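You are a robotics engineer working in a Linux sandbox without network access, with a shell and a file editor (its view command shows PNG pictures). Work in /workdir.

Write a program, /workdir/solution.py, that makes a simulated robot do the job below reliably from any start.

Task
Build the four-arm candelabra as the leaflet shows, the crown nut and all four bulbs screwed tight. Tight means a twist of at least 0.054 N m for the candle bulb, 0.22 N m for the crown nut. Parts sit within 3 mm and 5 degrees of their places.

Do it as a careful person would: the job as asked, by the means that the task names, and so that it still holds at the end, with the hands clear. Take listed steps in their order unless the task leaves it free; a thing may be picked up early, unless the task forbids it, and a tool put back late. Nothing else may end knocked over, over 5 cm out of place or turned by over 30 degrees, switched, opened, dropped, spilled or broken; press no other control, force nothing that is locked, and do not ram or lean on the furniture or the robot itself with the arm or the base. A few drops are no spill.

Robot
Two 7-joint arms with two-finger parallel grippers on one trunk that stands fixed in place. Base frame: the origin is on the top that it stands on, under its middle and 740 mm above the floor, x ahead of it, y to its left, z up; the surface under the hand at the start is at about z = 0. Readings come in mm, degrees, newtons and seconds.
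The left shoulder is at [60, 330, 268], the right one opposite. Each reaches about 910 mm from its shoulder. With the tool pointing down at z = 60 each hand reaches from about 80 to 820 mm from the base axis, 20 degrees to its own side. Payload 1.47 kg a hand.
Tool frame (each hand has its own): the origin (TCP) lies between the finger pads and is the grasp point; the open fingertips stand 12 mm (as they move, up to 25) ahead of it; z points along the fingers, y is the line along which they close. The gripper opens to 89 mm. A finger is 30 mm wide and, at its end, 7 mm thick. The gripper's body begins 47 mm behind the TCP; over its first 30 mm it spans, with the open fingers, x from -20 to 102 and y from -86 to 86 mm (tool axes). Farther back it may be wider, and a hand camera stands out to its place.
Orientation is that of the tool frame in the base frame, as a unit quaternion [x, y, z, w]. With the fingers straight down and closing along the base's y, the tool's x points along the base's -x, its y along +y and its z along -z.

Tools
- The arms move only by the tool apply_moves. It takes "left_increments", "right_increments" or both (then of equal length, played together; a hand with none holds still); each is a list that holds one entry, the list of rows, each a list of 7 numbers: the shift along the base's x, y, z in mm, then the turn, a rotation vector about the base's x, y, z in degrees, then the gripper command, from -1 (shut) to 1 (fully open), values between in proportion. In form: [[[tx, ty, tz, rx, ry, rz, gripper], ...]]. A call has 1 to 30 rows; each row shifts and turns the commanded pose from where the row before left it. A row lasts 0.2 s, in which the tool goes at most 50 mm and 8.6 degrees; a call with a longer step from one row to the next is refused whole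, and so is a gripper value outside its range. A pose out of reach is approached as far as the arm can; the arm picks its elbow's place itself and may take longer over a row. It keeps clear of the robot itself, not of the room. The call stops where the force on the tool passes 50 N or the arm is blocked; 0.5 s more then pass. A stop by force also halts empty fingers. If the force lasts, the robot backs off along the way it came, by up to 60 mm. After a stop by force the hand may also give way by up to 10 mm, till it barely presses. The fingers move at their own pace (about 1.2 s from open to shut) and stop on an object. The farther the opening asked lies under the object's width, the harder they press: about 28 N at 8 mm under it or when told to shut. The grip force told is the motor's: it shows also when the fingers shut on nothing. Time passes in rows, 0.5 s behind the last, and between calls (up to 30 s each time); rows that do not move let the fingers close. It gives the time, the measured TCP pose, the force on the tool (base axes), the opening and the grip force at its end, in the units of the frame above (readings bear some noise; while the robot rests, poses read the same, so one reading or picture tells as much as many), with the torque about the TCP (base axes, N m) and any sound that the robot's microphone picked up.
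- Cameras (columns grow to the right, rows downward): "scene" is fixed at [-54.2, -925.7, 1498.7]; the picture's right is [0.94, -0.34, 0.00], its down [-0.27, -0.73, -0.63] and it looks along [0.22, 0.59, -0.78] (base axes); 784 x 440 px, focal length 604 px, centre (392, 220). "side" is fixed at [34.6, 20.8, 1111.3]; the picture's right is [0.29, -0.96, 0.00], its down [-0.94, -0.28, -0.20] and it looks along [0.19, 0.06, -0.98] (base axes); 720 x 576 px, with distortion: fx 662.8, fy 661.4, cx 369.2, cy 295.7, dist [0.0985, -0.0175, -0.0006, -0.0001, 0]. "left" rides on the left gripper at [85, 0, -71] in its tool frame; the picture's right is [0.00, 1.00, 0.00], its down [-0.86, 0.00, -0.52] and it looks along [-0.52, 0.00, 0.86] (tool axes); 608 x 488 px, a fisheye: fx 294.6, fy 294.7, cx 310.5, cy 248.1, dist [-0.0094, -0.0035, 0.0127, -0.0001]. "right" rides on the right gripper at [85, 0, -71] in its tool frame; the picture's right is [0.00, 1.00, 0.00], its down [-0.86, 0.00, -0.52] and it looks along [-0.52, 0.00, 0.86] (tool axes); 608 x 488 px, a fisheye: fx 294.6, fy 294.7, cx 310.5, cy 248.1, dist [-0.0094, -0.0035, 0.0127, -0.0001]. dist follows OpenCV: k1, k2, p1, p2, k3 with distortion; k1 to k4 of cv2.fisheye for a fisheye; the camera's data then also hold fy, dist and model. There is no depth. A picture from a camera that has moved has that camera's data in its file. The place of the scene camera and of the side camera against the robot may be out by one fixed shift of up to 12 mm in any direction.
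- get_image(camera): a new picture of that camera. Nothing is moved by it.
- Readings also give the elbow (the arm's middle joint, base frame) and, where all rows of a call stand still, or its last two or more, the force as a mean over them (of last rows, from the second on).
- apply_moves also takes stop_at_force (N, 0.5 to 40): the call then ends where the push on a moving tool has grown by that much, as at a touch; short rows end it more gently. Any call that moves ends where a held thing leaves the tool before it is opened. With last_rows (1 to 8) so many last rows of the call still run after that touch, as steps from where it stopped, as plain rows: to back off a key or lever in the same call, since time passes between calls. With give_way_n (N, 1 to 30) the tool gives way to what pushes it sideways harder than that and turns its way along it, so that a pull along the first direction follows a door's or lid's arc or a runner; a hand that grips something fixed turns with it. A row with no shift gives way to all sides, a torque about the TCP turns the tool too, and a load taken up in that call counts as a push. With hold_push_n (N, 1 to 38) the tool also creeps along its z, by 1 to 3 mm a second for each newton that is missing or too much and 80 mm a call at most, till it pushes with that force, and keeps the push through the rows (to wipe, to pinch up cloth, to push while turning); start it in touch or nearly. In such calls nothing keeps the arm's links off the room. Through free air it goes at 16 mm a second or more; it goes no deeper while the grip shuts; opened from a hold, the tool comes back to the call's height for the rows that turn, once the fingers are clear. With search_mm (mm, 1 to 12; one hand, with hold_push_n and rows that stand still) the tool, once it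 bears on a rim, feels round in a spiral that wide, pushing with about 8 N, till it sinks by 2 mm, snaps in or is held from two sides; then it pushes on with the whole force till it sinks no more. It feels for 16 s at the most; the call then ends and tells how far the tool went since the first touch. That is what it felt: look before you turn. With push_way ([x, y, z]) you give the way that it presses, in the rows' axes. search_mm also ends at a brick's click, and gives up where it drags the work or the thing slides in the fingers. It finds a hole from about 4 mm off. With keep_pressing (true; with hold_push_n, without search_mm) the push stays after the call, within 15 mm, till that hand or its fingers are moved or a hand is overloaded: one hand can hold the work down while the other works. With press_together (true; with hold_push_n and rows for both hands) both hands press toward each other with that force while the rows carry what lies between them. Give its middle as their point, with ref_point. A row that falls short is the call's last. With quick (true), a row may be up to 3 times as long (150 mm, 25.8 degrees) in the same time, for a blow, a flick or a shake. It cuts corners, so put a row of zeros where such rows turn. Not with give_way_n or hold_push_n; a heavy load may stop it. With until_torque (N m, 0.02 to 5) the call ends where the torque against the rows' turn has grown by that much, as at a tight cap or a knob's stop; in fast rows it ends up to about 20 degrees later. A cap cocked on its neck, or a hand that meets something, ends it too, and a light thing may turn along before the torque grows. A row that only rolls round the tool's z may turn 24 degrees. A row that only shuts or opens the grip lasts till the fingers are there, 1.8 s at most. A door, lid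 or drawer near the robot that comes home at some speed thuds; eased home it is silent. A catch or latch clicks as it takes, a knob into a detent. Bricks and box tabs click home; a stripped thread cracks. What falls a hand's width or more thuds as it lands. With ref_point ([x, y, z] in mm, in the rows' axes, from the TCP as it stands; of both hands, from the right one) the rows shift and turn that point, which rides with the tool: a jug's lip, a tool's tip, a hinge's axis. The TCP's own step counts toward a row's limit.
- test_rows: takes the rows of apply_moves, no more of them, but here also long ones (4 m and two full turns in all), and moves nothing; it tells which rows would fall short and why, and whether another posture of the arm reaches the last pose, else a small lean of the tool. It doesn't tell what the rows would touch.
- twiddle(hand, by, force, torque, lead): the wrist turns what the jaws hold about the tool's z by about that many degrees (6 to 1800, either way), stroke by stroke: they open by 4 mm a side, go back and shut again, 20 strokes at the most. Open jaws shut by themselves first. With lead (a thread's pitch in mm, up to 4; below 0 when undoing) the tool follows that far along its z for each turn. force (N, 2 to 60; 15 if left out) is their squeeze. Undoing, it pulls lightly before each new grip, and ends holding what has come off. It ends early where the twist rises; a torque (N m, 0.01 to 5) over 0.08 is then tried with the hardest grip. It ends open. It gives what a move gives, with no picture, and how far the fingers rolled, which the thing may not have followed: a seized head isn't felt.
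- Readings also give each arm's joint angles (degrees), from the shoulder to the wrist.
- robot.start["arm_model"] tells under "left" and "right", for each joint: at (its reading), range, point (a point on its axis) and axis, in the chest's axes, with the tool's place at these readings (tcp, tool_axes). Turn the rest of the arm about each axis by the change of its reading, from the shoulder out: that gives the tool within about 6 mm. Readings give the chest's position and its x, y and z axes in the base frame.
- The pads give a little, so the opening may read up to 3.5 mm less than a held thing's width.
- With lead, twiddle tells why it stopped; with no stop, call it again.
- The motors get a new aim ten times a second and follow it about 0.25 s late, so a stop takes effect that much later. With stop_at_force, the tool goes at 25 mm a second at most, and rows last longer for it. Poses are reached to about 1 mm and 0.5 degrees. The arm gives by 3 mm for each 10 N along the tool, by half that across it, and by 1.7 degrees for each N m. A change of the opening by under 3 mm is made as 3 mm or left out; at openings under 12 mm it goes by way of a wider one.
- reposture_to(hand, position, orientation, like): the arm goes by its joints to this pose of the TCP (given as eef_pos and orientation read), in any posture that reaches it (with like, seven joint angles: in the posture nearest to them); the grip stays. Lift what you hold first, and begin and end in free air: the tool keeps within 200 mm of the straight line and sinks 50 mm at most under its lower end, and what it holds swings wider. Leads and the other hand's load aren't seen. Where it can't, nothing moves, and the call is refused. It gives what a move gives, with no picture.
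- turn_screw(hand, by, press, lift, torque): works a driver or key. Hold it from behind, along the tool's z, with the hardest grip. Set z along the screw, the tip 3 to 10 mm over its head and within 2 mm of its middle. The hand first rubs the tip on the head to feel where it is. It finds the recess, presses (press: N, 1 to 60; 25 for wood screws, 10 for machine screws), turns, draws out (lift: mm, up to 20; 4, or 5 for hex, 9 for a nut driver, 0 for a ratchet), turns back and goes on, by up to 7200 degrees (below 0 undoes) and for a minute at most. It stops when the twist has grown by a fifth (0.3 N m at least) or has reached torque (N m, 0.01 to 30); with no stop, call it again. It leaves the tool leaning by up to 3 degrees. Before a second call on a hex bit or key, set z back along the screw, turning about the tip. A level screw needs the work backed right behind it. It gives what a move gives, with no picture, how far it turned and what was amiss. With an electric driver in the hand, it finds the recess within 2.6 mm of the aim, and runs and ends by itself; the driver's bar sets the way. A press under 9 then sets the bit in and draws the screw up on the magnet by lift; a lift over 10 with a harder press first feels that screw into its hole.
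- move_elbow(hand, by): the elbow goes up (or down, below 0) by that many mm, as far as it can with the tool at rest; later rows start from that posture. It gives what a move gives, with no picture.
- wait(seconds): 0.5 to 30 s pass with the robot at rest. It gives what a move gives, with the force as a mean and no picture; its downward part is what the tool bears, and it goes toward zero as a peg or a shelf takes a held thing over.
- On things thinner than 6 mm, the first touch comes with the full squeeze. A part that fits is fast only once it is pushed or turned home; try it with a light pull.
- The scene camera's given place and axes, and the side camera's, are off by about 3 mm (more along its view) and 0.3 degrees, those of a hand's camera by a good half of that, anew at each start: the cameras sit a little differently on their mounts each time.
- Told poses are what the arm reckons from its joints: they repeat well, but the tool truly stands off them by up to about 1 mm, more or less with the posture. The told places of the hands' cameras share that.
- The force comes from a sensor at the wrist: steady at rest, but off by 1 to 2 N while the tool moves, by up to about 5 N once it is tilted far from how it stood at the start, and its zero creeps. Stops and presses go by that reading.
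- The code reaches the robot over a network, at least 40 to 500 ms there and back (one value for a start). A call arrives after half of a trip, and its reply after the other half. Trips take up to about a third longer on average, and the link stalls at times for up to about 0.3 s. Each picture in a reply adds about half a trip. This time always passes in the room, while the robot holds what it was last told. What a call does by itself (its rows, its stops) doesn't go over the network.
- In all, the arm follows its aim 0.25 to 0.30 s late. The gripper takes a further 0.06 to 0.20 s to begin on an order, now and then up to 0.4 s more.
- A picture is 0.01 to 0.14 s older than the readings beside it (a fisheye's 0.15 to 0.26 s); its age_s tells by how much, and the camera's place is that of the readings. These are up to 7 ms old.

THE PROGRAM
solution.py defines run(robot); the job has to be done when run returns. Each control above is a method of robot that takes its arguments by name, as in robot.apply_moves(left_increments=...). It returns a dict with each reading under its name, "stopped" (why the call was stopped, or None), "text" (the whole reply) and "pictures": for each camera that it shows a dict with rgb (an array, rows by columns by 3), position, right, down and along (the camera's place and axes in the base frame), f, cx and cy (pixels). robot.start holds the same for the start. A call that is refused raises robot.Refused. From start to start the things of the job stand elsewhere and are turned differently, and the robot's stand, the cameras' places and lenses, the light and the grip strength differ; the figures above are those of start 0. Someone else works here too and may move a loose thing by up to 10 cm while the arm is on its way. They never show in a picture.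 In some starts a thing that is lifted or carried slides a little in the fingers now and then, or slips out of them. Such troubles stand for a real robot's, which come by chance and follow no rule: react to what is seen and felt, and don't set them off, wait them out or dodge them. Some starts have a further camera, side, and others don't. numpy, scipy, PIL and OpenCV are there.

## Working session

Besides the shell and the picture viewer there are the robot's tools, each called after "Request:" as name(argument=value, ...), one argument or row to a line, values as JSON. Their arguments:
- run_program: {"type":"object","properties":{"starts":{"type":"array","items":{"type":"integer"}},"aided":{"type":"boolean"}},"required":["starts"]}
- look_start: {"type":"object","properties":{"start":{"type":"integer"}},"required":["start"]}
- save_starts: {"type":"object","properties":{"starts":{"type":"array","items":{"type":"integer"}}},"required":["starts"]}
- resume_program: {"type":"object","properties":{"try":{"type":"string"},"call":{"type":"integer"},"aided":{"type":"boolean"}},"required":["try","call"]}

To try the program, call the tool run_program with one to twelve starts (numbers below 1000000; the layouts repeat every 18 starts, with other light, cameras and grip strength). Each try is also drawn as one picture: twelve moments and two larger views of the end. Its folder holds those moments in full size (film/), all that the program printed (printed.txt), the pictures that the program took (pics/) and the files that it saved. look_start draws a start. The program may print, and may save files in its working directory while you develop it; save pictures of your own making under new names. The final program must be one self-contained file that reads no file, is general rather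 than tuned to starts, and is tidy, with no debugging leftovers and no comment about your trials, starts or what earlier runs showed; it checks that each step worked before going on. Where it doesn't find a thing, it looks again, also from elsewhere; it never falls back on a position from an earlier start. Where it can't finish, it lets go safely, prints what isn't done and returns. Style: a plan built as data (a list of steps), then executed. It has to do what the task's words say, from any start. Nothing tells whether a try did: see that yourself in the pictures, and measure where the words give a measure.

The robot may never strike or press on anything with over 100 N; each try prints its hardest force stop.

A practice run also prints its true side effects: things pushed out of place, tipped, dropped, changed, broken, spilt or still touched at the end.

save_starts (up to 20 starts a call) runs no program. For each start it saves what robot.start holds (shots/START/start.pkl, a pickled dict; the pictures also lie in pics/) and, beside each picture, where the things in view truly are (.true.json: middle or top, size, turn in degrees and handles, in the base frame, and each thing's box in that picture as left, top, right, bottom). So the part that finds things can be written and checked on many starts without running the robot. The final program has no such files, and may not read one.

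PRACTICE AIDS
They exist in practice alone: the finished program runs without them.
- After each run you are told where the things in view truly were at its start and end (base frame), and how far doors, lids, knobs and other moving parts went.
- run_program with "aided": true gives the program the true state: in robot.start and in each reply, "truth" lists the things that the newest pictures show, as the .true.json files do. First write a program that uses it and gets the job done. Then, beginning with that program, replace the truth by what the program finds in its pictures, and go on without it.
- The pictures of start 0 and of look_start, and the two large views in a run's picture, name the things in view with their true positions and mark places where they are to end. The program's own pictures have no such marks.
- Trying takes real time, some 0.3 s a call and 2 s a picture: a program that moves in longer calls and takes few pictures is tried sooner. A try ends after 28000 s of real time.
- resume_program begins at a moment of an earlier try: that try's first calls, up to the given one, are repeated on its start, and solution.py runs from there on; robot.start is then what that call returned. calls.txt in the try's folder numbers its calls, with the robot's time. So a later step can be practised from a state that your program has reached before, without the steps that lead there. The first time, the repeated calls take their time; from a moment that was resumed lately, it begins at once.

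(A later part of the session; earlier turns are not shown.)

```bash
cd /workdir; cat src/d_* src/e_*
```

```text
# ---------------------------------------------------------------- finding and measuring

def outline(view, things):
    """The edges of the things that the view shows, their colours, and which of them are contours."""
    edges = np.concatenate([carried(thing.shape.edges, thing.frame) for thing in things])
    colours = np.concatenate([thing.shape.edge_colours for thing in things])
    sight = unit(view.camera.p - edges[:, 0])
    facing = np.einsum("nfc,nc->nf", edges[:, 2:], sight) > 0
    contour = facing[:, 0] != facing[:, 1]
    crease = facing.all(1) & (np.sum(edges[:, 2] * edges[:, 3], 1) < 0.72)
    shown = np.flatnonzero(contour | crease)
    shown = shown[view.labels_at(view.pixels(edges[shown, 0])) != HIDDEN]
    starts = edges[shown, 0] + 0.4 * (edges[shown, 2] + edges[shown, 3])
    rays = starts[:, None] + sight[shown, None] * np.geomspace(1.5, 110, 36)[:, None]
    blocked = np.zeros(rays.shape[:2], bool)
    for thing in things:
        points = thing.frame.inverse()(rays)
        near = ((points > thing.shape.skin.min(0) - 1) & (points < thing.shape.skin.max(0) + 1)).all(2)
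        for solid in thing.shape.solids:
            blocked[near] |= solid.contains(points[near])
    shown = shown[~blocked.any(1)]
    return edges[shown], colours[shown], contour[shown]


def sightings(view, edges, colours, contour, reach):
    """Seeks each edge across itself, within reach pixels: where it is, its normal and a weight."""
    at = view.pixels(edges[:, 0])
    along = unit(view.pixels(edges[:, 0] + 0.1 * edges[:, 1]) - at)
    normal = along[:, ::-1] * [1, -1]
    outward = view.pixels(edges[:, 0] + 0.1 * (edges[:, 2] + edges[:, 3])) - at
    normal *= np.where(np.sum(normal * outward, 1, keepdims=True) < 0, -1, 1)
    steps = np.arange(-reach - 2.5, reach + 2.6, 0.5)
    across = at[:, None] + normal[:, None] * steps[:, None]
    image = view.rgb.astype(np.float32)
    profile = sum(sampled(image, across + k * along[:, None]) for k in (-1, 0, 1)) / 3
    fall = length(profile[:, 2:-6] + profile[:, 3:-5] - profile[:, 5:-3] - profile[:, 6:-2]) / 3
    labels = view.labels_at(across)
    own = labels & colours[:, None] > 0
    inner, outer = own[:, :-8] | own[:, 2:-6], own[:, 8:]
    trust = np.where(contour[:, None], inner * (1 - 0.6 * outer), 0.4 * (inner | outer))
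    trust = (trust * (labels[:, :-8] != HIDDEN) * (labels[:, 8:] != HIDDEN))[:, 1:-1]
    before, peak, after, steps = fall[:, :-2], fall[:, 1:-1], fall[:, 2:], steps[5:-5]
    score = np.sqrt(peak) * (peak >= before) * (peak >= after) * (peak > 7) * trust * (1 - 0.5 * (steps / reach) ** 2)
    best = np.arange(len(at)), score.argmax(1)
    shift = steps[best[1]] + 0.25 * (after - before)[best] / np.maximum((2 * peak - before - after)[best], 1e-3)
    weight = (score[best] > 0) * np.minimum(1, peak[best] / 25) * np.maximum(trust[best], 0.6)
    return at + normal * np.clip(shift, -reach - 1, reach + 1)[:, None], normal, weight


def solve(errors, weights, x, spread, scale):
    """Robust least squares, with x held toward zero by its spread."""
    free = np.flatnonzero(spread)
    for _ in range(3):
        error = errors(x)
        slopes = np.stack([(errors(x + step) - error) / 0.01 for step in 0.01 * np.eye(len(x))[free]], 1)
        pull = slopes.T * weights / (1 + (error / scale) ** 2) / (3 * scale) ** 2
        hold = 1 / np.square(spread[free])
        x = x.copy()
        x[free] -= np.linalg.solve(pull @ slopes + np.diag(hold), pull @ error + x[free] * hold)
    return x


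def fit(views, things, pivot, spread, reaches=(6, 4, 2, 2), within=np.inf):
    """Moves the things as one body till their edges fall on those in the views.

    spread tells how far they may shift along and turn about the pivot's axes; only edges within
    that distance of the pivot count.
    Gives the motion and the share of the contour that was found.
    """
    def motion(x):
        return pivot.moved(x) @ pivot.inverse()

    def errors(x):
        move = motion(x)
        return np.concatenate([np.sum((view.pixels(move(points)) - at) * normal, 1)
                               for view, points, at, normal, _, _ in seen])

    x = np.zeros(6)
    for reach in reaches:
        seen = []
        for view in views:
            edges, colours, contour = outline(view, [Thing(t.shape, motion(x) @ t.frame) for t in things])
            near = length(edges[:, 0] - pivot.p) < within
            if near.any():
                seen.append((view, motion(x).inverse()(edges[near, 0]),
                             *sightings(view, edges[near], colours[near], contour[near], reach), contour[near]))
        if not seen:
            return ORIGIN, 0
        weights, contour = (np.concatenate([entry[k] for entry in seen]) for k in (4, 5))
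        x = solve(errors, weights, x, np.array(spread, float), max(0.45, reach / 4))
    return motion(x), np.sum(contour & (weights > 0) & (abs(errors(x)) < 1.3)) / (contour.sum() + 8)


def fit_slid(view, thing, pads, angles, spread):
    """Fits a part that may have slid along the fingers and swung between their pads: its frame and the share found."""
    fits = []
    for angle, slide in itertools.product(angles, (0, 7)):
        frame = pads.moved([0, 0, slide, 0, angle, 0]) @ pads.inverse() @ thing.frame
        motion, found = fit([view], [Thing(thing.shape, frame)], pads, spread, (10, 6, 4, 2, 2))
        fits.append((motion @ frame, found - (abs(angle) + slide) / 1000))
    return max(fits, key=lambda entry: entry[1])


def probes(shape, rest):
    """Points on a shape that rests so, with their colours, and points beside it; all from its middle."""
    random = np.random.default_rng(0)
    skin = rest(shape.skin) - rest(shape.middle) * [1, 1, 0]
    margin = 6 if shape.solids else 12
    chosen, aside = random.choice(len(skin), 20000), margin * way(random.uniform(0, 360, 20000))
    rim = np.flatnonzero(cKDTree(skin[:, :2]).query((skin[chosen] + aside)[:, :2])[0] > 0.85 * margin)[:32]
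    anywhere = chosen[:16 if shape.solids else 0]
    return (np.vstack([skin[anywhere], skin[chosen[rim]] - 0.45 * aside[rim]]),
            shape.colours[np.r_[anywhere, chosen[rim]]], skin[chosen[rim]] + aside[rim])


def share(views, points, colours, unseen=0.4):
    """For each point, the share of the views that show it in that colour."""
    hits = seen = 0
    for view in views:
        labels = view.labels_at(view.pixels(points))
        hits, seen = hits + (labels & colours > 0), seen + (labels != HIDDEN)
    return np.where(seen, hits / np.maximum(seen, 1), unseen)


def guesses(views, shape, rest, spots, allowed, count):
    """The likeliest frames of a shape that rests so on one of the spots, a grid of table points."""
    inside, colours, beside = probes(shape, rest)
    there = share(views, spots + np.median(inside[:, 2]) * UP, shape.colour) > 0.4
    spots = spots[ndimage.binary_dilation(there, iterations=4) & allowed]
    round_one = shape in (NUT, CUP, SLEEVE, BULB, STAND) and abs(rest.axis[2]) > 0.99
    step = 360 if round_one else np.clip(300 / length(inside[:, :2]).max(), 3, 15)
    found = []
    for yaw in np.arange(0, 360, step):
        on, off = inside @ spin(yaw).T, beside @ spin(yaw).T
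        likely = spots[share(views, spots[:, None] + on[:6], colours[:6]).mean(1) > 0.45]
        scores = (share(views, likely[:, None] + on, colours).mean(1)
                  - (share(views, likely[:, None] + off, shape.colour) ** 2).mean(1))
        found += [(scores[k], likely[k], yaw) for k in np.flatnonzero(scores > 0.2)]
    best = []
    for _, spot, yaw in sorted(found, key=lambda entry: -entry[0]):
        if len(best) < count and all(length(spot - other) > 22 for other, _ in best):
            best.append((spot, standing(spot, yaw) @ standing(-rest(shape.middle) * [1, 1, 0]) @ rest))
    return [frame for _, frame in best]


def attitudes(views, shape, point, count):
    """The likeliest frames of a shape that lies in any way about the point, bred from random ones."""
    random, corner = np.random.default_rng(0), point - 105
    cube = corner + grid(*[np.arange(0, 210, 3.0)] * 3)
    volumes = {colour: ndimage.gaussian_filter(share(views, cube, colour, 0) ** 2 * (cube[..., 2] > -1), 0.8)
               for colour in set(shape.colours)}
    chosen, centre = random.choice(len(shape.skin), 120), shape.skin[shape.colours == shape.colour].mean(0)

    def scores(turns, places):
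        points = 0.95 * (shape.skin[chosen] - centre) @ turns.as_matrix().transpose(0, 2, 1) + places[:, None]
        return sum(ndimage.map_coordinates(volume, (points[:, shape.colours[chosen] == colour] - corner).T / 3,
                                           order=1).sum(0) for colour, volume in volumes.items())

    turns, places = Rotation.random(400, random), point + random.normal(0, 5, (400, 3))
    best = scores(turns, places)
    for size in np.geomspace(6, 0.6, 70):
        new_turns = Rotation.from_rotvec(random.normal(0, 3 * size, places.shape), degrees=True) * turns
        new_places = places + random.normal(0, size, places.shape)
        new = scores(new_turns, new_places)
        turns[new > best], places[new > best] = new_turns[new > best], new_places[new > best]
        best = np.maximum(best, new)
    frames, marks = [], []
    for k in np.argsort(-best):
        frame = Frame(turns[k].as_matrix(), places[k]) @ standing(-centre)
        mark = np.r_[frame.p, 40 * frame.axis, frame(shape.middle)]
        if len(frames) < count and all(length(mark - other) > 14 for other in marks):
            frames.append(frame)
            marks.append(mark)
            frame.score = best[k]  #DEV
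    return frames


def finger_edges():
    """The sharp edges of the open fingers that a hand's own camera sees."""
    lines = [([16.5, 51.1, -3.9], [16.5, 51.1, 7.1], [0, 1, 0]), ([16.5, 47.1, 9.1], [16.5, 49.8, 9.1], [0, 0, 1]),
             ([-10, 44.4, 10.5], [10, 44.4, 10.5], [0, 0, 1]), ([-14.1, 44.4, -19.5], [-14.1, 44.4, 5.5], [0, -1, 0])]
    edges = np.array([[point, unit(np.subtract(b, a)), outward, outward]
                      for a, b, outward in lines for point in np.linspace(a, b, 10)])
    return np.concatenate([edges, edges * [1, -1, 1]])


def calibrate(views, mount, stand):
    """Corrects a camera's mount, and the stand's frame, by the fingers and the stand in that camera's views."""
    bare = [copy.copy(view) for view in views]
    for view in bare:
        view.labels = colour_labels(view.rgb)
    fingers = finger_edges()

    def errors(x):
        mount[:] = x[:6]
        return np.concatenate([np.sum((view.pixels((holder or stand.moved(x[6:]))(points)) - at) * normal, 1)
                               for view, holder, points, at, normal, _ in seen])

    x = np.zeros(12)
    for reach in (10, 10, 6, 3, 2, 2):
        seen, frame = [], stand.moved(x[6:])
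        for view, own in zip(views, bare):
            edges, colours, contour = outline(view, [Thing(STAND, frame)])
            seen.append((view, None, frame.inverse()(edges[:, 0]), *sightings(view, edges, colours, contour, reach)))
            seen.append((view, view.tool, fingers[:, 0], *sightings(
                own, carried(fingers, view.tool), np.full(len(fingers), DARK), np.ones(len(fingers), bool), reach)))
        weights = np.concatenate([entry[-1] for entry in seen])
        x = solve(errors, weights, x, np.array([2, 2, 2, 0.3, 0.3, 0.3, 5, 5, 1, 0, 0, 5]), max(0.45, reach / 4))
        found = np.mean((weights > 0) & (abs(errors(x)) < 1.3))
    return stand.moved(x[6:]), found


def socket_yaw(views, stand):
    """The turn of the stand, within a quarter turn about its present one, at which its sockets look darkest."""
    yaws, light = stand.yaw + np.arange(-45, 45), 0
    for view in views:
        hub = stand.moved([0, 0, HUB_TOP, 0, 0, 0])
        hub = fit([view], [Thing(STAND, stand)], hub, [4, 4, 0, 0, 0, 0], (10, 6, 3))[0] @ hub
        points = hub.p + (SOCKET_AT * way(yaws[:, None] + [0, 90, 180, 270]))[:, :, None] + 2.5 * way(np.arange(6) * 60)
        pixels = view.pixels(points.reshape(len(yaws), -1, 3))
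        if (view.labels_at(pixels) != HIDDEN).all():
            light = light + np.log(sampled(view.rgb[..., 1], pixels) + 5.0).mean(1)
    return yaws[np.argmin(ndimage.uniform_filter1d(light + 0.0 * yaws, 15, mode="wrap"))]


# ---------------------------------------------------------------- hands

STILL = np.zeros(6)
WRIST_BACK, WRIST_ASIDE, ARM_LENGTH = 247, 76, 630
MID_WIND = 180
GIVE = np.array([0.15, 0.15, 0.3])
PADS = standing([0, 0, 12])


class Failed(Exception):
    """A try at a step did not work."""


class Held(Thing):
    """A part in the tool's frame. It is doubted once the hand's own camera finds less of its contour than is due."""

    def __init__(self, shape, frame, grip):
        super().__init__(shape, frame)
        self.grip, self.width, self.doubted, self.due, self.home = grip, grip.width, False, 0.4, None


class Hand:
    """One arm with its gripper and camera.

    aim is the pose last commanded, and refuge the point in free air from which the hand went in among the things.
    """

    def __init__(self, robot, side):
        self.robot, self.side = robot, side
        self.sign = 1 if side == "left" else -1
        self.shoulder = np.array(robot.start["chest position"]) + [60, 330 * self.sign, 0]
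        self.mount, self.offsets, self.held, self.refuge, self.parked = np.zeros(6), [], None, None, False
        self.call("wait", seconds=0.5)
        self.aim, self.opening = self.measured(), min(OPEN, self.width)

    def call(self, control, **arguments):
        try:
            self.reply = getattr(self.robot, control)(**arguments)
        except self.robot.Refused as refusal:
            raise Failed(f"the {self.side} arm refused: {refusal}")
        trace(self, control, arguments)  #DEV

    def read(self, name):
        return np.array(self.reply[f"{self.side}_{name}"], float)

    @property
    def width(self):
        return float(self.read("width"))

    @property
    def body(self):
        """Points on the gripper and on what it holds, in the tool's frame."""
        return np.vstack([gripper_skin(round(self.width))] + ([self.held.skin] if self.held else []))

    def heading(self, point):
        return bearing(point[:3] - self.shoulder)

    def wind(self, pose):
        """How far the last joint is wound up in the pose: from about 0 to 360 degrees."""
        return self.sign * (pose[3] - self.heading(pose))

    def unwound(self, pose):
        """How much of a full clockwise stroke of the last joint the pose has used up."""
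        return abs(self.wind(pose) - MID_WIND - 135 * self.sign)

    def posed(self, point, wind, lean=0):
        return pose_of(point, self.heading(point) + self.sign * wind, (0, lean))

    def pose_for(self, frame, wind=MID_WIND):
        return pose_near(frame, self.heading(frame.p) + self.sign * wind)

    def around(self, radius, heading, z):
        """A point by its distance from the arm's column and its angle toward the arm's own side."""
        return self.shoulder * [1, 1, 0] + radius * way(self.sign * heading) + z * UP

    def measured(self):
        frame = Frame(Rotation.from_quat(self.read("orientation")).as_matrix(), self.read("eef_pos"))
        return self.pose_for(frame, self.read("joint angles")[6] + MID_WIND)

    def wrist(self, pose):
        """Where the end of the forearm is in the pose."""
        frame = frame_of(pose)
        return frame(WRIST_ASIDE * unit(frame.inverse()(self.shoulder) * [1, 1, 0]) - WRIST_BACK * UP)

    def stretch(self, pose):
        return length(self.wrist(pose) - self.shoulder)

    def strain(self, pose):
        """A cost for poses near the arm's limits or near the other arm's column; endless beyond them."""
        wrist, far = backed(pose, WRIST_BACK), self.stretch(pose)
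        near = length(wrist[:2] - self.shoulder[:2])
        rival = min(length(point[:2] - self.shoulder[:2] * [1, -1]) for point in (pose, wrist))
        if near < np.interp(wrist[2], [300, 400], [200, 155]) or far > ARM_LENGTH or rival < 185:
            return np.inf
        return ((max(0, 240 - near) + max(0, far - 590) + max(0, 290 - rival) + 5 * max(0, 220 - rival)) / 20
                + max(0, abs(self.wind(pose) - MID_WIND) - 145) / 7)

    def way_over(self, start, goal, z):
        """Poses on an arc round the column from above the start to above the goal, at that height and in reach."""
        ends = np.array([[length((pose[:3] - self.shoulder)[:2]), self.heading(pose), self.wind(pose), *pose[4:]]
                         for pose in (start, goal)])
        count = 2 + int(max(abs(ends[1] - ends[0]) / [130, 17, 60, 17, 17]))
        for radius, heading, wind, *lean in np.linspace(*ends, count):
            pose = pose_of(self.around(radius, self.sign * heading, z), heading + self.sign * wind, lean)
            nearest = min(radius, (backed(pose, WRIST_BACK)[:3] - self.shoulder) @ way(heading))
            yield shifted(pose, way(heading) * (max(0, 235 - nearest) - 1.2 * max(0, self.stretch(pose) - 615)))

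    def rows(self, goals, step, degrees):
        """Rows from the aim through the goals, rounded as the robot rounds them."""
        rows, at = [], frame_of(self.aim)
        for pose in between([self.aim, *goals], step, degrees):
            row = np.round(np.r_[pose[:3] - at.p, turn_of(axes_of(pose) @ at.R.T)], 1)
            at = Frame(turn(row[3:]) @ at.R, at.p + row[:3])
            rows.append(row)
        return rows

    def increments(self, rows):
        return {f"{self.side}_increments": [[[*map(float, row), 2 * self.opening / OPEN - 1] for row in rows]]}

    def shortfall(self, goals):
        """Why the arm could not go through the goals; empty if it can."""
        try:
            text = self.robot.test_rows(**self.increments(self.rows(goals, 400, 90)))["text"]
        except self.robot.Refused as refusal:
            say("   REFUSED", refusal)  #DEV
            return str(refusal)
        "fall short" in text and say("   unreachable", self.side, goals[-1], text[:300].replace("\n", " "))  #DEV
        return text if "fall short" in text else ""

    def hop(self, goal):
        """Moves a short way by the joints, so that the elbow ends straight up; under rows it drifts round."""
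        like = [-self.sign * self.heading(backed(goal, WRIST_BACK)), -15, 0, 130, 0, 70,
                float(np.clip(self.wind(goal) - MID_WIND, -165, 165))]
        try:
            self.call("reposture_to", hand=self.side, position=goal[:3].tolist(), like=like,
                      orientation=Rotation.from_matrix(axes_of(goal)).as_quat().tolist())
        except Failed:
            say("   HOP REFUSED", goal)  #DEV
            return self.move(goal)
        return self.arrived(goal)

    def move(self, *goals, step=40, degrees=8, rest=0, **options):
        """Moves through the goals and tells whether it arrived."""
        rows = self.rows(goals, step, degrees) + [STILL] * rest
        for first in range(0, len(rows), 30):
            self.call("apply_moves", **self.increments(rows[first:first + 30]), **options)
            if self.reply["stopped"]:
                break
        return self.arrived(goals[-1], "hold_push_n" in options)

    def arrived(self, goal, pressed=False):
        """Takes stock after a move: where the hand is, and whether it still holds its part."""
        now, self.parked = self.measured(), False
        arrived = not self.reply["stopped"] and length(now[:3] - goal[:3]) < 6 and length(now[3:] - goal[3:]) < 3
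        if arrived and not pressed:
            self.aim = goal + 0.3 * (now - goal)
        else:
            self.aim = shifted(now, -GIVE * self.read("wrist_force"))
        if self.held and (abs(self.width - self.held.width) > 3 or "left the tool" in str(self.reply["stopped"])):
            self.grip(0)
            self.held.width = self.width
            if self.width < 3:
                name, self.held = self.held.shape.name, None
                raise Failed(f"the {name} slipped out of the fingers")
        return arrived

    def go(self, *goals, **options):
        if not self.move(*goals, **options):
            raise Failed(f"the {self.side} hand was held up")

    def grip(self, opening):
        self.opening = min(opening, OPEN)
        self.call("apply_moves", **self.increments([STILL]))

    def work(self, control, **arguments):
        """Runs one of the robot's own routines and takes over from where that leaves the hand."""
        self.call(control, hand=self.side, **arguments)
        self.aim = self.measured()
        self.opening = self.opening if self.held else min(OPEN, self.width)

    def carries(self):
        """Where the held thing is."""
        return frame_of(self.measured()) @ self.held.frame

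    def view(self):
        picture = self.robot.get_image(camera=self.side)["pictures"][self.side]
        view = View(picture, self.mount, self.width)
        self.offsets.append(view.tool.p - self.read("eef_pos"))
        view.tool.p -= np.median(self.offsets, axis=0)
        keep(self, view, picture)  #DEV
        return view

    def look(self):
        """A view of what lies beyond the hand; a held part is gauged in it and then blotted out."""
        view = self.view()
        if self.held:
            self.gauge(view)
            for solid in self.held.shape.solids:
                view.cover((view.tool @ self.held.frame)(solid.edges[::5, 0]))
        return view

    def gauge(self, view):
        """Follows by the hand's own camera how the held part lies between the fingers."""
        held, pads = self.held, view.tool @ PADS
        thing = Thing(held.shape, view.tool @ held.frame)
        motion, kept = fit([view], [thing], pads, [1.5, 0.4, 0, 0.6, 0, 0], (4, 3, 2))
        frame, found = motion @ thing.frame, kept
        change = pads.inverse() @ motion @ pads  #DEV
        say("   GAUGE", view.tag, thing.shape.name, kept, change.p, turn_of(change.R))  #DEV
        if kept < 0.68:
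            slid, found = fit_slid(view, thing, pads, (0, -8, 8, -18, 18, -30, 30), [2, 0.4, 3, 0.6, 5, 0])
            if found > kept + 0.1 or length(motion(pads.p) - pads.p) > 1.6:
                frame, held.doubted = slid, True
                change = pads.inverse() @ slid @ thing.frame.inverse() @ pads  #DEV
                say("   SLID", found, change.p, turn_of(change.R))  #DEV
        held.doubted = found < held.due or held.doubted and held.shape is ARM
        if found >= 0.4:
            held.frame = view.tool.inverse() @ frame

    def remeasure(self, aside):
        """Measures how the held part has slid or swung, from a view of its side and then from the own camera."""
        held, own = self.held, self.view()
        aside.cover_gripper(own.tool, self.width)
        thing, pads = Thing(held.shape, own.tool @ held.frame), own.tool @ PADS
        frame, found = fit_slid(aside, thing, pads, range(-60, 61, 12), [6, 0, 6, 0, 10, 0])
        change = pads.inverse() @ frame @ held.frame.inverse() @ PADS  #DEV
        say("   ASIDE", aside.tag, found, change.p, turn_of(change.R))  #DEV
        if found < 0.4:
            raise Failed(f"the {held.shape.name} was not made out between the fingers")
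        motion, found = fit([own], [Thing(held.shape, frame)], pads, [1.5, 0.5, 1, 0.6, 0.5, 0.3], (5, 3, 2, 2))
        change = pads.inverse() @ motion @ frame @ held.frame.inverse() @ PADS  #DEV
        say("   OWN", own.tag, found, change.p, turn_of(change.R))  #DEV
        held.frame, held.doubted, held.due = own.tool.inverse() @ motion @ frame, False, min(0.4, found / 2)
```

```bash
cd /workdir; cat src/f_* src/g_*
```

```text
# ---------------------------------------------------------------- the table and what is on it

# A grip: the point of the part that the pads bear on, the part's width there, the least height of the fingers
# on it, the tool's yaws against it, the push (N) that seats a part held so, and the fingers' play going in.
SPARE = 20
Grip = namedtuple("Grip", "point width floor yaws push spare", defaults=(0, (0,), 4, SPARE))
# entry, enough and thread are a part's heights over its seat: at the rim, once it is in, and where its thread takes.
Handling = namedtuple("Handling", "count grips seat entry enough thread pitch twist", defaults=(0, 0, 0))
HANDLING = {
    ARM: Handling(4, [Grip((8.7, 0, 11.3), 14, 1.3, push=7), Grip((HOLDER_AT, 0, 48), 18, 23, (90, 270))],
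                  (SOCKET_AT, 0, HUB_TOP), 21, 5),
    NUT: Handling(1, [Grip((0, 0, 16.5), 28, 6.5)], (0, 0, 97), 13, 10.8, 9.3, 1.25, 0.32),
    CUP: Handling(4, [Grip((0, 0, 9), 48, 3)], (SOCKET_AT + HOLDER_AT, 0, 104), 42, 20),
    SLEEVE: Handling(4, [Grip((0, 0, 28), 25, 13)], (SOCKET_AT + HOLDER_AT, 0, 108), 38, 25),
    BULB: Handling(4, [Grip((0, 0, 44), 35, 20)], (SOCKET_AT + HOLDER_AT, 0, 130), 16, 13.8, 7.3, 2.8, 0.07)}


RESTS = {ARM: Frame(turn([0, 2, 0]), 36 * UP), NUT: ORIGIN, CUP: ORIGIN, SLEEVE: ORIGIN, BULB: standing(8 * UP)}
ROBOT = np.vstack([[x, y, z] + radius * way(np.arange(0, 360, 8)) for x, y, radius, low, high in [
    (60, 330, 62, 0, 330), (60, -330, 62, 0, 330), (0, 0, 52, 0, 76), (0, 0, 80, 76, 112), (-20, 0, 35, 112, 500)]
    for z in range(low, high, 8)])
SURE, LIKELY = 0.48, 0.35


def spins(shape):
    """The turns about its own axis that leave a part looking the same."""
    return [0] if shape is ARM else range(0, 360, 15)


def likenesses(thing):
    """The frames that fit a part equally well; for a round part that is not upright, those whose y is level."""
    level = bearing(thing.frame.R[2])
    yaws = spins(thing.shape) if thing.shape is ARM or abs(thing.frame.axis[2]) > 0.98 else (level, level + 180)
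    ends = [ORIGIN, SLEEVE.upended] if thing.shape is SLEEVE else [ORIGIN]
    return [thing.frame @ standing([0, 0, 0], yaw) @ end for yaw in yaws for end in ends]


class Cell:
    """What is known of the table and the things on it.

    fitted tells how high each part stands over its seat; doubts are places where a part was not as it had seemed.
    """

    def __init__(self, start):
        self.furniture, self.loose, self.stand, self.fitted, self.doubts = {}, [], None, {}, []
        spots = grid(np.arange(-500, 1200, 6.0), np.arange(-1000, 1200, 6.0), [0])[:, :, 0]
        views = [View(start["pictures"][camera]) for camera in ("scene", "left", "right")]
        top = ndimage.binary_opening(share(views, spots, TABLE, 0) > 0, np.ones((5, 5)))
        patches = ndimage.label(top)[0]
        points = spots[patches == 1 + np.argmax(np.bincount(patches[top] - 1))]
        self.table = standing([0, 0, 0], min(np.arange(-75, 75, 0.5), key=lambda yaw: np.ptp(points @ way(yaw))))
        points = self.table.inverse()(points)
        self.far, self.ends = points[:, 0].max(), (points[:, 1].min(), points[:, 1].max())
        self.near = points[:, 0].min()

    def on_table(self, points, margin=0):
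        x, y, _ = np.moveaxis(self.table.inverse()(points), -1, 0)
        return np.min([x - self.near, self.far - x, y - self.ends[0], self.ends[1] - y], 0) > margin

    def seat(self, shape, place):
        return self.stand @ standing(spin(90 * place) @ HANDLING[shape].seat, 90 * place)

    def part(self, shape, place):
        return Thing(shape, standing(self.fitted[shape, place] * UP) @ self.seat(shape, place))

    def candelabra(self):
        return [Thing(STAND, self.stand)] + [self.part(*key) for key in self.fitted] if self.stand else []

    def things(self):
        return [*self.furniture.values(), *self.candelabra(), *self.loose]

    def free_places(self, shape):
        return [place for place in range(HANDLING[shape].count) if (shape, place) not in self.fitted]

    def missing(self, shape):
        return len(self.free_places(shape)) - sum(thing.shape is shape for thing in self.loose)

    def spots(self, step):
        """A grid of points at the table's height, and which of them are on it."""
        spots = grid(np.arange(-200, 1000.0, step), np.arange(-900, 900.0, step), [0])[:, :, 0]
        return spots, self.on_table(spots)

    def ground(self, step):
        """Like spots, but without those at the robot's feet or behind the leaflet's front."""
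        spots, allowed = self.spots(step)
        allowed &= cKDTree(ROBOT).query(spots, distance_upper_bound=9)[0] > 8
        if LEAFLET in self.furniture:
            x, y, _ = np.moveaxis(self.furniture[LEAFLET].frame.inverse()(spots), -1, 0)
            allowed &= (x < -12) | (abs(y) > 230)
        return spots, allowed

    def find_furniture(self, views):
        taken = []
        for shape, step in ((LEAFLET, 10), (ARM_RACK, 7), (BULB_RACK, 7)):
            spots, allowed = self.spots(step)
            for thing in taken:
                allowed &= length((spots - thing.middle)[..., :2]) > 130
            for frame in guesses(views, shape, ORIGIN, spots, allowed, 1):
                self.furniture[shape] = Thing(shape, frame)
                taken.append(self.furniture[shape])

    def find_stand(self, views):
        """Finds the stand; once it has parts on it, they tell its turn."""
        if self.fitted and self.track(views):
            return True
        for frame in guesses(views, STAND, ORIGIN, *self.spots(5), 3):
            motion, found = fit(views, [Thing(STAND, frame)], frame, [5, 5, 0, 0, 0, 0], (8, 5, 3, 2))
            if found > 0.35:
                self.stand = standing(motion(frame.p), self.stand.yaw if self.stand else 0)
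                if self.fitted:
                    points = self.stand.inverse()(np.vstack([self.part(*key).skin for key in self.fitted]))
                    colours = np.concatenate([shape.colours for shape, _ in self.fitted])
                    self.stand = max((standing(self.stand.p, yaw) for yaw in range(0, 360, 2)),
                                     key=lambda stand: share(views, stand(points[::5]), colours[::5]).mean())
                return not self.fitted or self.track(views)
        return False

    def measure(self, views, thing, enough=SURE):
        """Fits a loose thing to the views and gives the share of its contour that was found."""
        tilting = 0 if abs(thing.frame.axis[2]) > 0.999 and thing.shape not in (ARM, BULB) else 1.5
        pivot = standing(thing.frame.p if thing.frame.axis[2] > 0.99 else thing.middle)
        motion, found = fit(views, [thing], pivot, [4, 4, 0, tilting, tilting, 4], (7, 4, 2, 2))
        if found > enough:
            thing.frame = motion @ thing.frame
        return found

    def search(self, views, shape):
        """Adds the missing parts of a kind that stand upright on the table or in a rack to the loose ones."""
        spots, allowed = self.ground(4)
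        allowed &= length(spots - self.stand.p) > 80
        things = [Thing(shape, frame) for frame in guesses(views, shape, RESTS[shape], spots, allowed, 9)]
        for found, thing in sorted([(self.measure(views, t), t) for t in things], key=lambda entry: -entry[0]):
            others = self.doubts + [other.middle for other in self.loose]
            if found > SURE and self.missing(shape) and all(length(thing.middle - point) > 22 for point in others):
                self.loose.append(thing)

    def confirm(self, views, shape, place, height):
        """Enters a part as fitted if the views show it about that high over the seat, and tells whether they do."""
        self.fitted[shape, place] = height
        thing = self.part(shape, place)
        motion, found = fit(views, [thing], thing.frame, [2, 2, 2, 0, 0, 0])
        coloured = share(views, motion(thing.skin), shape.colours, 0.8).mean()
        say("   STAYED", shape.name, found, coloured, thing.frame.inverse()(motion(thing.frame.p)))  #DEV
        higher = (motion(thing.frame.p) - thing.frame.p)[2]
        if HANDLING[shape].pitch:
            self.fitted[shape, place] += higher
        if found < SURE or coloured < 0.35 or higher > 4 + HANDLING[shape].thread:
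            del self.fitted[shape, place]
        return (shape, place) in self.fitted

    def traces(self, views, shape):
        """The places where most of the views show a kind's colour, the largest first."""
        spots, allowed = self.ground(7)
        allowed &= (spots[..., 0] > 60) & (cKDTree(ROBOT).query(spots, distance_upper_bound=70)[0] > 63)
        voxels = spots[:, :, None] + np.arange(6, 200, 7)[:, None] * UP
        low = (voxels[..., 2] < 50) & self.on_table(voxels, 5 + 1.5 * voxels[..., 2])
        there = allowed[..., None] & (low | (length(spots - self.stand.p) < 150)[..., None])
        there[there] = share(views, voxels[there], shape.colour, 0) > 0.6
        patches = ndimage.label(ndimage.binary_dilation(there))[0][there]
        sizes = np.bincount(patches)
        say("   TRACES", shape.name, np.sort(sizes)[::-1][:8])  #DEV
        return [voxels[there][patches == k].mean(0) for k in np.argsort(-sizes)[:5] if sizes[k] > 7]

    def locate(self, views, shape, starts):
        """Adds the part that fits the views best from one of these frames, if that is a good fit and a new part."""
        def fitted(frame):
            middle = standing(frame(shape.middle))
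            nearest = sorted(views, key=lambda view: length(view.camera.p - middle.p))[:8]
            motion, found = fit(nearest, [Thing(shape, frame)], middle, [5, 5, 5, 12, 12, 12], (5, 3, 2, 2, 2))
            return found, Thing(shape, motion @ frame)

        _, thing = max(map(fitted, starts), key=lambda entry: entry[0])
        found, thing = max(fitted(thing.frame), fitted(thing.frame @ shape.upended), key=lambda entry: entry[0])
        lowest = thing.skin[:, 2].min()
        say("   LOCATE", shape.name, found, thing.middle, tilt(thing.frame.axis), lowest)  #DEV
        known = any(length(thing.middle - other.middle) < 12 for other in self.things() if other.shape is shape)
        if known or lowest < -5 or found < (0.55 if shape is ARM else 0.64):
            return
        for place, frame in itertools.product(self.free_places(shape), likenesses(thing)):
            off = self.seat(shape, place).inverse() @ frame
            if length(off.p[:2]) < 4 and abs(off.p[2]) < HANDLING[shape].thread + 3 and length(turn_of(off.R)) < 10:
                self.fitted[shape, place] = max(0, off.p[2]) * bool(HANDLING[shape].pitch)
                return
        if lowest < 5:
            level = shape is not ARM and abs(thing.frame.axis[2]) > 0.99
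            R = turn(-swing(thing.frame.axis * np.sign(thing.frame.axis[2])) * level) @ thing.frame.R
            thing.frame = Frame(R, thing.middle - R @ shape.middle)
            thing.frame.p[2] -= thing.skin[:, 2].min()
        self.loose.append(thing)

    def find_strays(self, views, shape):
        """Seeks missing parts that have fallen, onto a seat or anywhere else; gives the places that stay unclear."""
        for place in self.free_places(shape):
            if self.missing(shape):
                self.confirm(views, shape, place, HANDLING[shape].thread / 2)
        bare = [view.without(self.things()) for view in views]
        points = self.traces(bare, shape)
        for point in points:
            if self.missing(shape):
                self.locate(views, shape, attitudes(bare, shape, point, 8))
        return points if self.missing(shape) else []

    def doubt(self, thing):
        self.loose.remove(thing)
        self.doubts.append(thing.middle)

    def track(self, views):
        """Follows the candelabra through small shifts and tells whether it is still there."""
        motion, found = fit(views, self.candelabra(), self.stand, [3, 3, 0, 0, 0, 1], (8, 5, 3, 2))
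        say("   TRACK", found, (self.stand.inverse() @ motion @ self.stand).p, motion.yaw)  #DEV
        if found > 0.4:
            self.stand = standing(motion(self.stand.p), self.stand.yaw + motion.yaw)
        return found > 0.4

    def sight(self, views, shape, place):
        """The frame of a seat as the views show the candelabra close round it."""
        seat, things = self.seat(shape, place), self.candelabra()
        rim = standing(seat.p + HANDLING[shape].entry * UP)
        motion, found = fit(views, things, rim, [2, 2, 0, 0, 0, 0], (6, 3, 2), 58)
        say("   SIGHT", found, motion(rim.p) - rim.p)  #DEV
        if found < 0.3:
            raise Failed(f"the place for the {shape.name} was not seen")
        return motion @ seat

    def obstacles(self, without=None, more=ROBOT[:0]):
        points = np.vstack([ROBOT, more] + [thing.skin for thing in self.things() if thing is not without])
        return cKDTree(points, balanced_tree=False, compact_nodes=False)

    def clearance(self, obstacles, body, poses, enough=25):
        """The least room between the body and anything else in these poses, up to what is enough.

        A wall is taken to stand behind the table, with fittings that jut out higher up.
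        """
        for pose in poses:
            frame = frame_of(pose)
            wrist = self.table.inverse()(frame(-WRIST_BACK * UP))
            points = frame(body)
            enough = min(enough, frame(WRIST)[:, 2].min(), self.far + 20 - (points @ self.table.R[:, 0]).max(),
                         self.far - 30 - wrist[0] - 0.8 * max(0, wrist[2] - 480))
            if enough < 2:
                break
            enough = min(enough, obstacles.query(points, distance_upper_bound=enough)[0].min())
        return enough


# ---------------------------------------------------------------- choosing grasps, places and ways

HIGH, HOVER, NEAR = 330, 110, 60
LEANS, STEEPEST = (0, 15, 25, 35, 45, 55, 70, 90, -15, -25, -35, -45, -55, -70, -90), 58
LOW_LEANS = (-15, -25), (15, 55)
LAID = {ARM: [(86, 0, 0), (-86, 0, 0)], NUT: [(0, 0, 0)], CUP: [(0, 0, 0)], BULB: [(0, 74, 0), (0, -74, 0)],
        SLEEVE: [(0, 0, 0), (0, 90, 0), (0, -90, 0)]}
DETOUR = 60


def holds(thing):
    """The proper ways to hold a part where it is: a cost, the part as held, and the tool's frame for it."""
    ground = thing.skin[:, 2].min() + 1.5
    for (rank, grip), frame in itertools.product(enumerate(HANDLING[thing.shape].grips), likenesses(thing)):
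        tip = fingertip(grip.width)
        corners = grid([-16, 16], np.array([-0.5, 0.5]) * (grip.width + SPARE + 15), [tip]).reshape(-1, 3)
        for yaw, lean in itertools.product(grip.yaws, LEANS):
            R = axes_of(pose_of([0, 0, 0], yaw, (0, lean)))
            if tilt(-frame.R @ R[:, 2]) < STEEPEST:
                hold = Frame(R, grip.point - R @ [-11 * frame.R[2] @ R[:, 0], 0, tip - 10])
                hold.p[2] += max(0, grip.floor - hold(corners)[:, 2].min())
                tool = frame @ hold
                tool.p[2] += max(0, ground - tool(corners)[:, 2].min())
                yield 20 * rank, Held(thing.shape, tool.inverse() @ frame, grip), tool


def bites(points):
    """Where pads that end at the origin would clamp the points, given in the tool's axes: a cost, middle and width."""
    margins = np.minimum(15 - abs(points[:, 0]), -points[:, 2])
    order = np.flatnonzero(margins > -2.5)
    order = order[np.argsort(points[order, 1])]
    for piece in np.split(order, 1 + np.flatnonzero(np.diff(points[order, 1]) > 25)):
        firm = points[piece[margins[piece] > 2.5]]
        if len(firm) > 8 and firm[:, 2].min() > -42:
            low, high = points[piece[[0, -1]], 1]
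            wedge = max(firm[0, 1] - low, high - firm[-1, 1])
            a, b = firm[firm[:, 1] < firm[0, 1] + 1.5].mean(0), firm[firm[:, 1] > firm[-1, 1] - 1.5].mean(0)
            if wedge < 2.2 and 6 < high - low < 70 and (skew := length((a - b)[::2]) / (high - low)) < 0.4:
                yield 3 * wedge + 10 * skew, (a + b) / 2, high - low


def pinches(thing):
    """Like holds, but anywhere on the part and with little play; these only serve to lay it aside."""
    shape, frame = thing.shape, likenesses(thing)[0]
    points = frame(shape.edges[:, 0])
    for yaw, lean in itertools.product(frame.yaw + np.arange(0, 360, 15), (0, 25, 45, 55, -25, -45)):
        R, along = axes_of(pose_of([0, 0, 0], yaw, (0, lean))), points @ way(yaw)
        needed = [pose_near(Frame(turn(rest) @ frame.R.T @ R, UP), 0)[4:] for rest in LAID[shape]]
        unrest = min(length(lean - np.clip(lean, *LOW_LEANS)) for lean in needed)
        heights = np.arange(points[:, 2].min() + 1.5 + 16 * abs(R[2, 0]), points[:, 2].max() - 4, 6)
        for distance, height in itertools.product(spaced(along.min() - 12, along.max() + 12, 6), heights):
            tips = Frame(R, distance * way(yaw) + height * UP)
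            for cost, middle, width in bites(tips.inverse()(points)):
                tool = tips @ standing([0, middle[1], -fingertip(width)])
                grip = Grip(frame.inverse()(tips(middle)), width, push=0, spare=10)
                cost += (width + length(grip.point - shape.skin.mean(0))) / 8 + unrest / 4
                yield cost, Held(shape, tool.inverse() @ frame, grip), tool


def lift_for(frame):
    return 28 if frame.p[2] > 4 else 8


def outlook(pose, entry):
    """From where the camera sees the seat past the part that is to be set there with this pose."""
    return shifted(pose, (entry + 52) * UP + (60 + min(0, pose[5])) * way(pose[3]))


def risen(pose):
    return [pose, shifted(pose, max(0, 280 - pose[2]) * UP)]


def varied(options, count=30):
    """The first so many of the rated options whose poses, their last entries, are not close to an earlier one's."""
    poses = []
    for _, option in options:
        if all(length(option[-1] - pose) > 20 for pose in poses):
            poses.append(option[-1])
            yield option
        if len(poses) == count:
            return


class Planner:
    """Rates poses by the strain on the arm and by the room round the gripper."""

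    def __init__(self, cell):
        self.cell, self.misses = cell, []

    def risk(self, obstacles, body, poses, enough=18, least=5):
        room = self.cell.clearance(obstacles, body, [poses[0], *between(poses, 18, 12)], enough)
        return (enough - room) / 4 if room > least else np.inf

    def effort(self, hand, *poses):
        """The strain in these poses, and a cost for leaning and for going again where a try has failed."""
        lean = length(poses[0][4:])
        again = sum(other is hand and length(poses[0] - pose) < 50 for other, pose in self.misses)
        return max(map(hand.strain, poses)) + lean / 10 + 3 * again if lean < STEEPEST else np.inf

    def route(self, hand, other, goal):
        """The poses to go through to above the goal, at the lowest clear height; none if there is no clear way."""
        obstacles, body = self.cell.obstacles(more=frame_of(other.aim)(other.body)), hand.body
        lowest = max(hand.aim[2], goal[2], 260 if hand.held and hand.held.doubted else 0)
        options = [((z - lowest) / 60, list(hand.way_over(hand.aim, goal, z)))
                   for z in np.arange(lowest, max(lowest, HIGH) + 20, 20)]

        def surcharge(over):
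            return self.risk(obstacles, body, over, 30, 10) + self.risk(obstacles, body, [over[-1], goal], 12)

        return next((over for _, over in cheapest_first(options, surcharge)), None)

    def placements(self, hand, held):
        """The ways to set a held part on a free seat, best first: the place, the part's turn and the pose."""
        handling, obstacles = HANDLING[held.shape], self.cell.obstacles()
        fingers = gripper_skin(held.grip.width + SPARE)
        places, options = self.cell.free_places(held.shape) if held.grip.push else [], []
        for place, yaw in itertools.product(places, spins(held.shape)):
            pose = hand.pose_for(self.cell.seat(held.shape, place) @ standing([0, 0, 0], yaw) @ held.frame.inverse())
            cost = self.effort(hand, pose, outlook(pose, handling.entry), backed(pose, NEAR))
            options.append((cost + bool(handling.pitch) * hand.unwound(pose) / 60, (place, yaw, pose)))

        def surcharge(option):
            low, high = shifted(option[2], 7 * UP), shifted(option[2], (handling.entry + 22) * UP)
            return max(self.risk(obstacles, fingers, [backed(low, NEAR), low, high], least=3),
                       self.risk(obstacles, np.vstack([fingers, held.skin]),
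                                 [high, *risen(outlook(option[2], handling.entry))]))

        return cheapest_first(options, surcharge)

    def placing(self, hand, held, known):
        """The cost of the best placement, or that of a detour; known keeps the answers."""
        key = hand, *np.round(turn_of(held.frame.R) / 5), *np.round(held.frame.p / 3)
        if key not in known:
            known[key] = next(self.placements(hand, held), [DETOUR])[0]
        return known[key]

    def grasps(self, hands, things, ways):
        """The ways to take one of the things, best first: hand, thing, hold and pose.

        Things near the stand go first, as it grows over them, and holds that reach no seat come last, as a detour.
        """
        obstacles, known, options = functools.cache(self.cell.obstacles), {}, []
        for thing in things:
            haste = min(length((thing.middle - self.cell.stand.p)[:2]), 260) / 10
            for (cost, held, tool), hand in itertools.product(ways(thing), hands):
                pose = hand.pose_for(tool)
                cost += self.effort(hand, pose, backed(pose, HOVER)) + hand.stretch(pose) / 1000 + 0.5 * hand.parked
                options.append((cost + haste, (hand, thing, held, pose)))

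        def surcharge(option):
            hand, thing, held, pose = option
            fingers = gripper_skin(round(held.grip.width + held.grip.spare))
            low, lifted = shifted(pose, 7 * (ways is holds) * UP), shifted(pose, lift_for(thing.frame) * UP)
            risk = self.risk(obstacles(thing), fingers, [low, backed(low, HOVER)], least=3)
            if risk == np.inf or obstacles(thing).query(hand.wrist(pose))[0] < 60:
                return np.inf
            risk = max(risk, self.risk(obstacles(thing), np.vstack([fingers, held.skin]),
                                       [backed(lifted, 15), *risen(backed(lifted, HOVER))], 12, 3))
            return risk + self.placing(hand, held, known) if ways is holds else risk

        return cheapest_first(options, surcharge)

    def regrasps(self, hands, thing):
        """The hands that can screw a part in from straight above, best first, with the pose to begin in."""
        obstacles, (_, held, tool) = self.cell.obstacles(), next(holds(thing))
        poses = [hand.posed(tool.p, MID_WIND + 135 * hand.sign) for hand in hands]
        options = [(self.effort(hand, pose, backed(pose, NEAR)), (hand, pose)) for hand, pose in zip(hands, poses)]
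        return cheapest_first(options, lambda option: self.risk(
            obstacles, gripper_skin(held.grip.width + SPARE),
            [shifted(option[1], 7 * UP), option[1] + [0, 0, 7, 360, 0, 0]]))

    def crowding(self, hands, spot):
        """A cost for building on a spot: for parts that the arms would overhang, and for seats hard to screw on."""
        cell = copy.copy(self.cell)
        cell.stand = standing(spot, cell.stand.yaw)
        bulbs = [Thing(BULB, cell.seat(BULB, place)) for place in cell.free_places(BULB)]
        return (sum(max(0, 122 - length((thing.middle - spot)[:2])) for thing in cell.loose)
                + sum(next(Planner(cell).regrasps(hands, bulb), [30])[0] for bulb in bulbs))

    def slides(self, hands):
        """The ways to slide the bare stand from a crowded spot to a clearly better one: the hand and its two poses."""
        here, options = self.cell.stand.p, []
        crowding = self.crowding(hands, here)
        others = np.vstack([ROBOT] + [thing.skin for thing in self.cell.things() if thing.shape is not STAND])
        obstacles, ground = cKDTree(others), cKDTree(others[:, :2])
        for distance, angle in itertools.product((25, 45, 70) if crowding > 14 else (), range(0, 360, 30)):
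            spot = here + distance * way(angle)
            if ground.query(np.linspace(here, spot, 4)[1:, :2])[0].min() > 79:
                if (cost := self.crowding(hands, spot) + distance / 20) < crowding - 6:
                    for hand, wind in itertools.product(hands, (90, 180, 270)):
                        start = hand.posed(here + (HUB_TOP - 5) * UP, wind)
                        end = shifted(start, spot - here)
                        options.append((cost + self.effort(hand, start, end), (hand, start, end)))
        return cheapest_first(options, lambda option: self.risk(obstacles, gripper_skin(OPEN), option[1:]))

    def asides(self, hand, other):
        """The poses that set the held part down on free ground, best first.

        It is to end as near to rest as the hand can lean, and so that it can be taken from there straight to a seat.
        """
        held, obstacles, (spots, allowed) = hand.held, self.cell.obstacles(), self.cell.ground(40)
        spots = spots[allowed & self.cell.on_table(spots, 120) & (spots[..., 0] > 140)]
        spots = spots[length(spots - self.cell.stand.p) > 190]
        spots, known, options = spots[obstacles.query(spots + 10 * UP)[0] > 65], {}, []
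        for rotation in LAID[held.shape]:
            rest = Thing(held.shape, Frame(turn(rotation), [0, 0, 0]))
            rest.frame.p -= [*rest.middle[:2], rest.skin[:, 2].min()]
            takes = [(taker, tool) for (_, hold, tool), taker in itertools.product(holds(rest), (hand, other))
                     if tool(WRIST)[:, 2].min() > 5 and self.placing(taker, hold, known) < DETOUR][:32]
            for spot, yaw in itertools.product(spots, range(0, 360, 45)):
                ideal = hand.pose_for(standing(spot, yaw) @ rest.frame @ held.frame.inverse())
                pose = np.r_[ideal[:4], np.clip(ideal[4:], *LOW_LEANS)]
                cost = self.effort(hand, pose, backed(pose, HOVER)) + length(pose[4:] - ideal[4:]) / 2
                if cost < np.inf:
                    pose = shifted(pose, spot - frame_of(pose)(held.middle))
                    pose[2] -= frame_of(pose)(hand.body)[:, 2].min()
                    options.append((cost, (standing(spot, yaw), takes, pose)))

        def surcharge(option):
            place, takes, pose = option
            poses = [(taker, taker.pose_for(place @ tool)) for taker, tool in takes]
            retaking = min([DETOUR] + [self.effort(taker, again, backed(again, HOVER)) for taker, again in poses
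                                       if self.cell.clearance(obstacles, WRIST, [backed(again, HOVER)], 10) > 9])
            return retaking + self.risk(obstacles, hand.body, [pose, *risen(backed(pose, HOVER))], 40, 10)

        return cheapest_first(options, surcharge)
```

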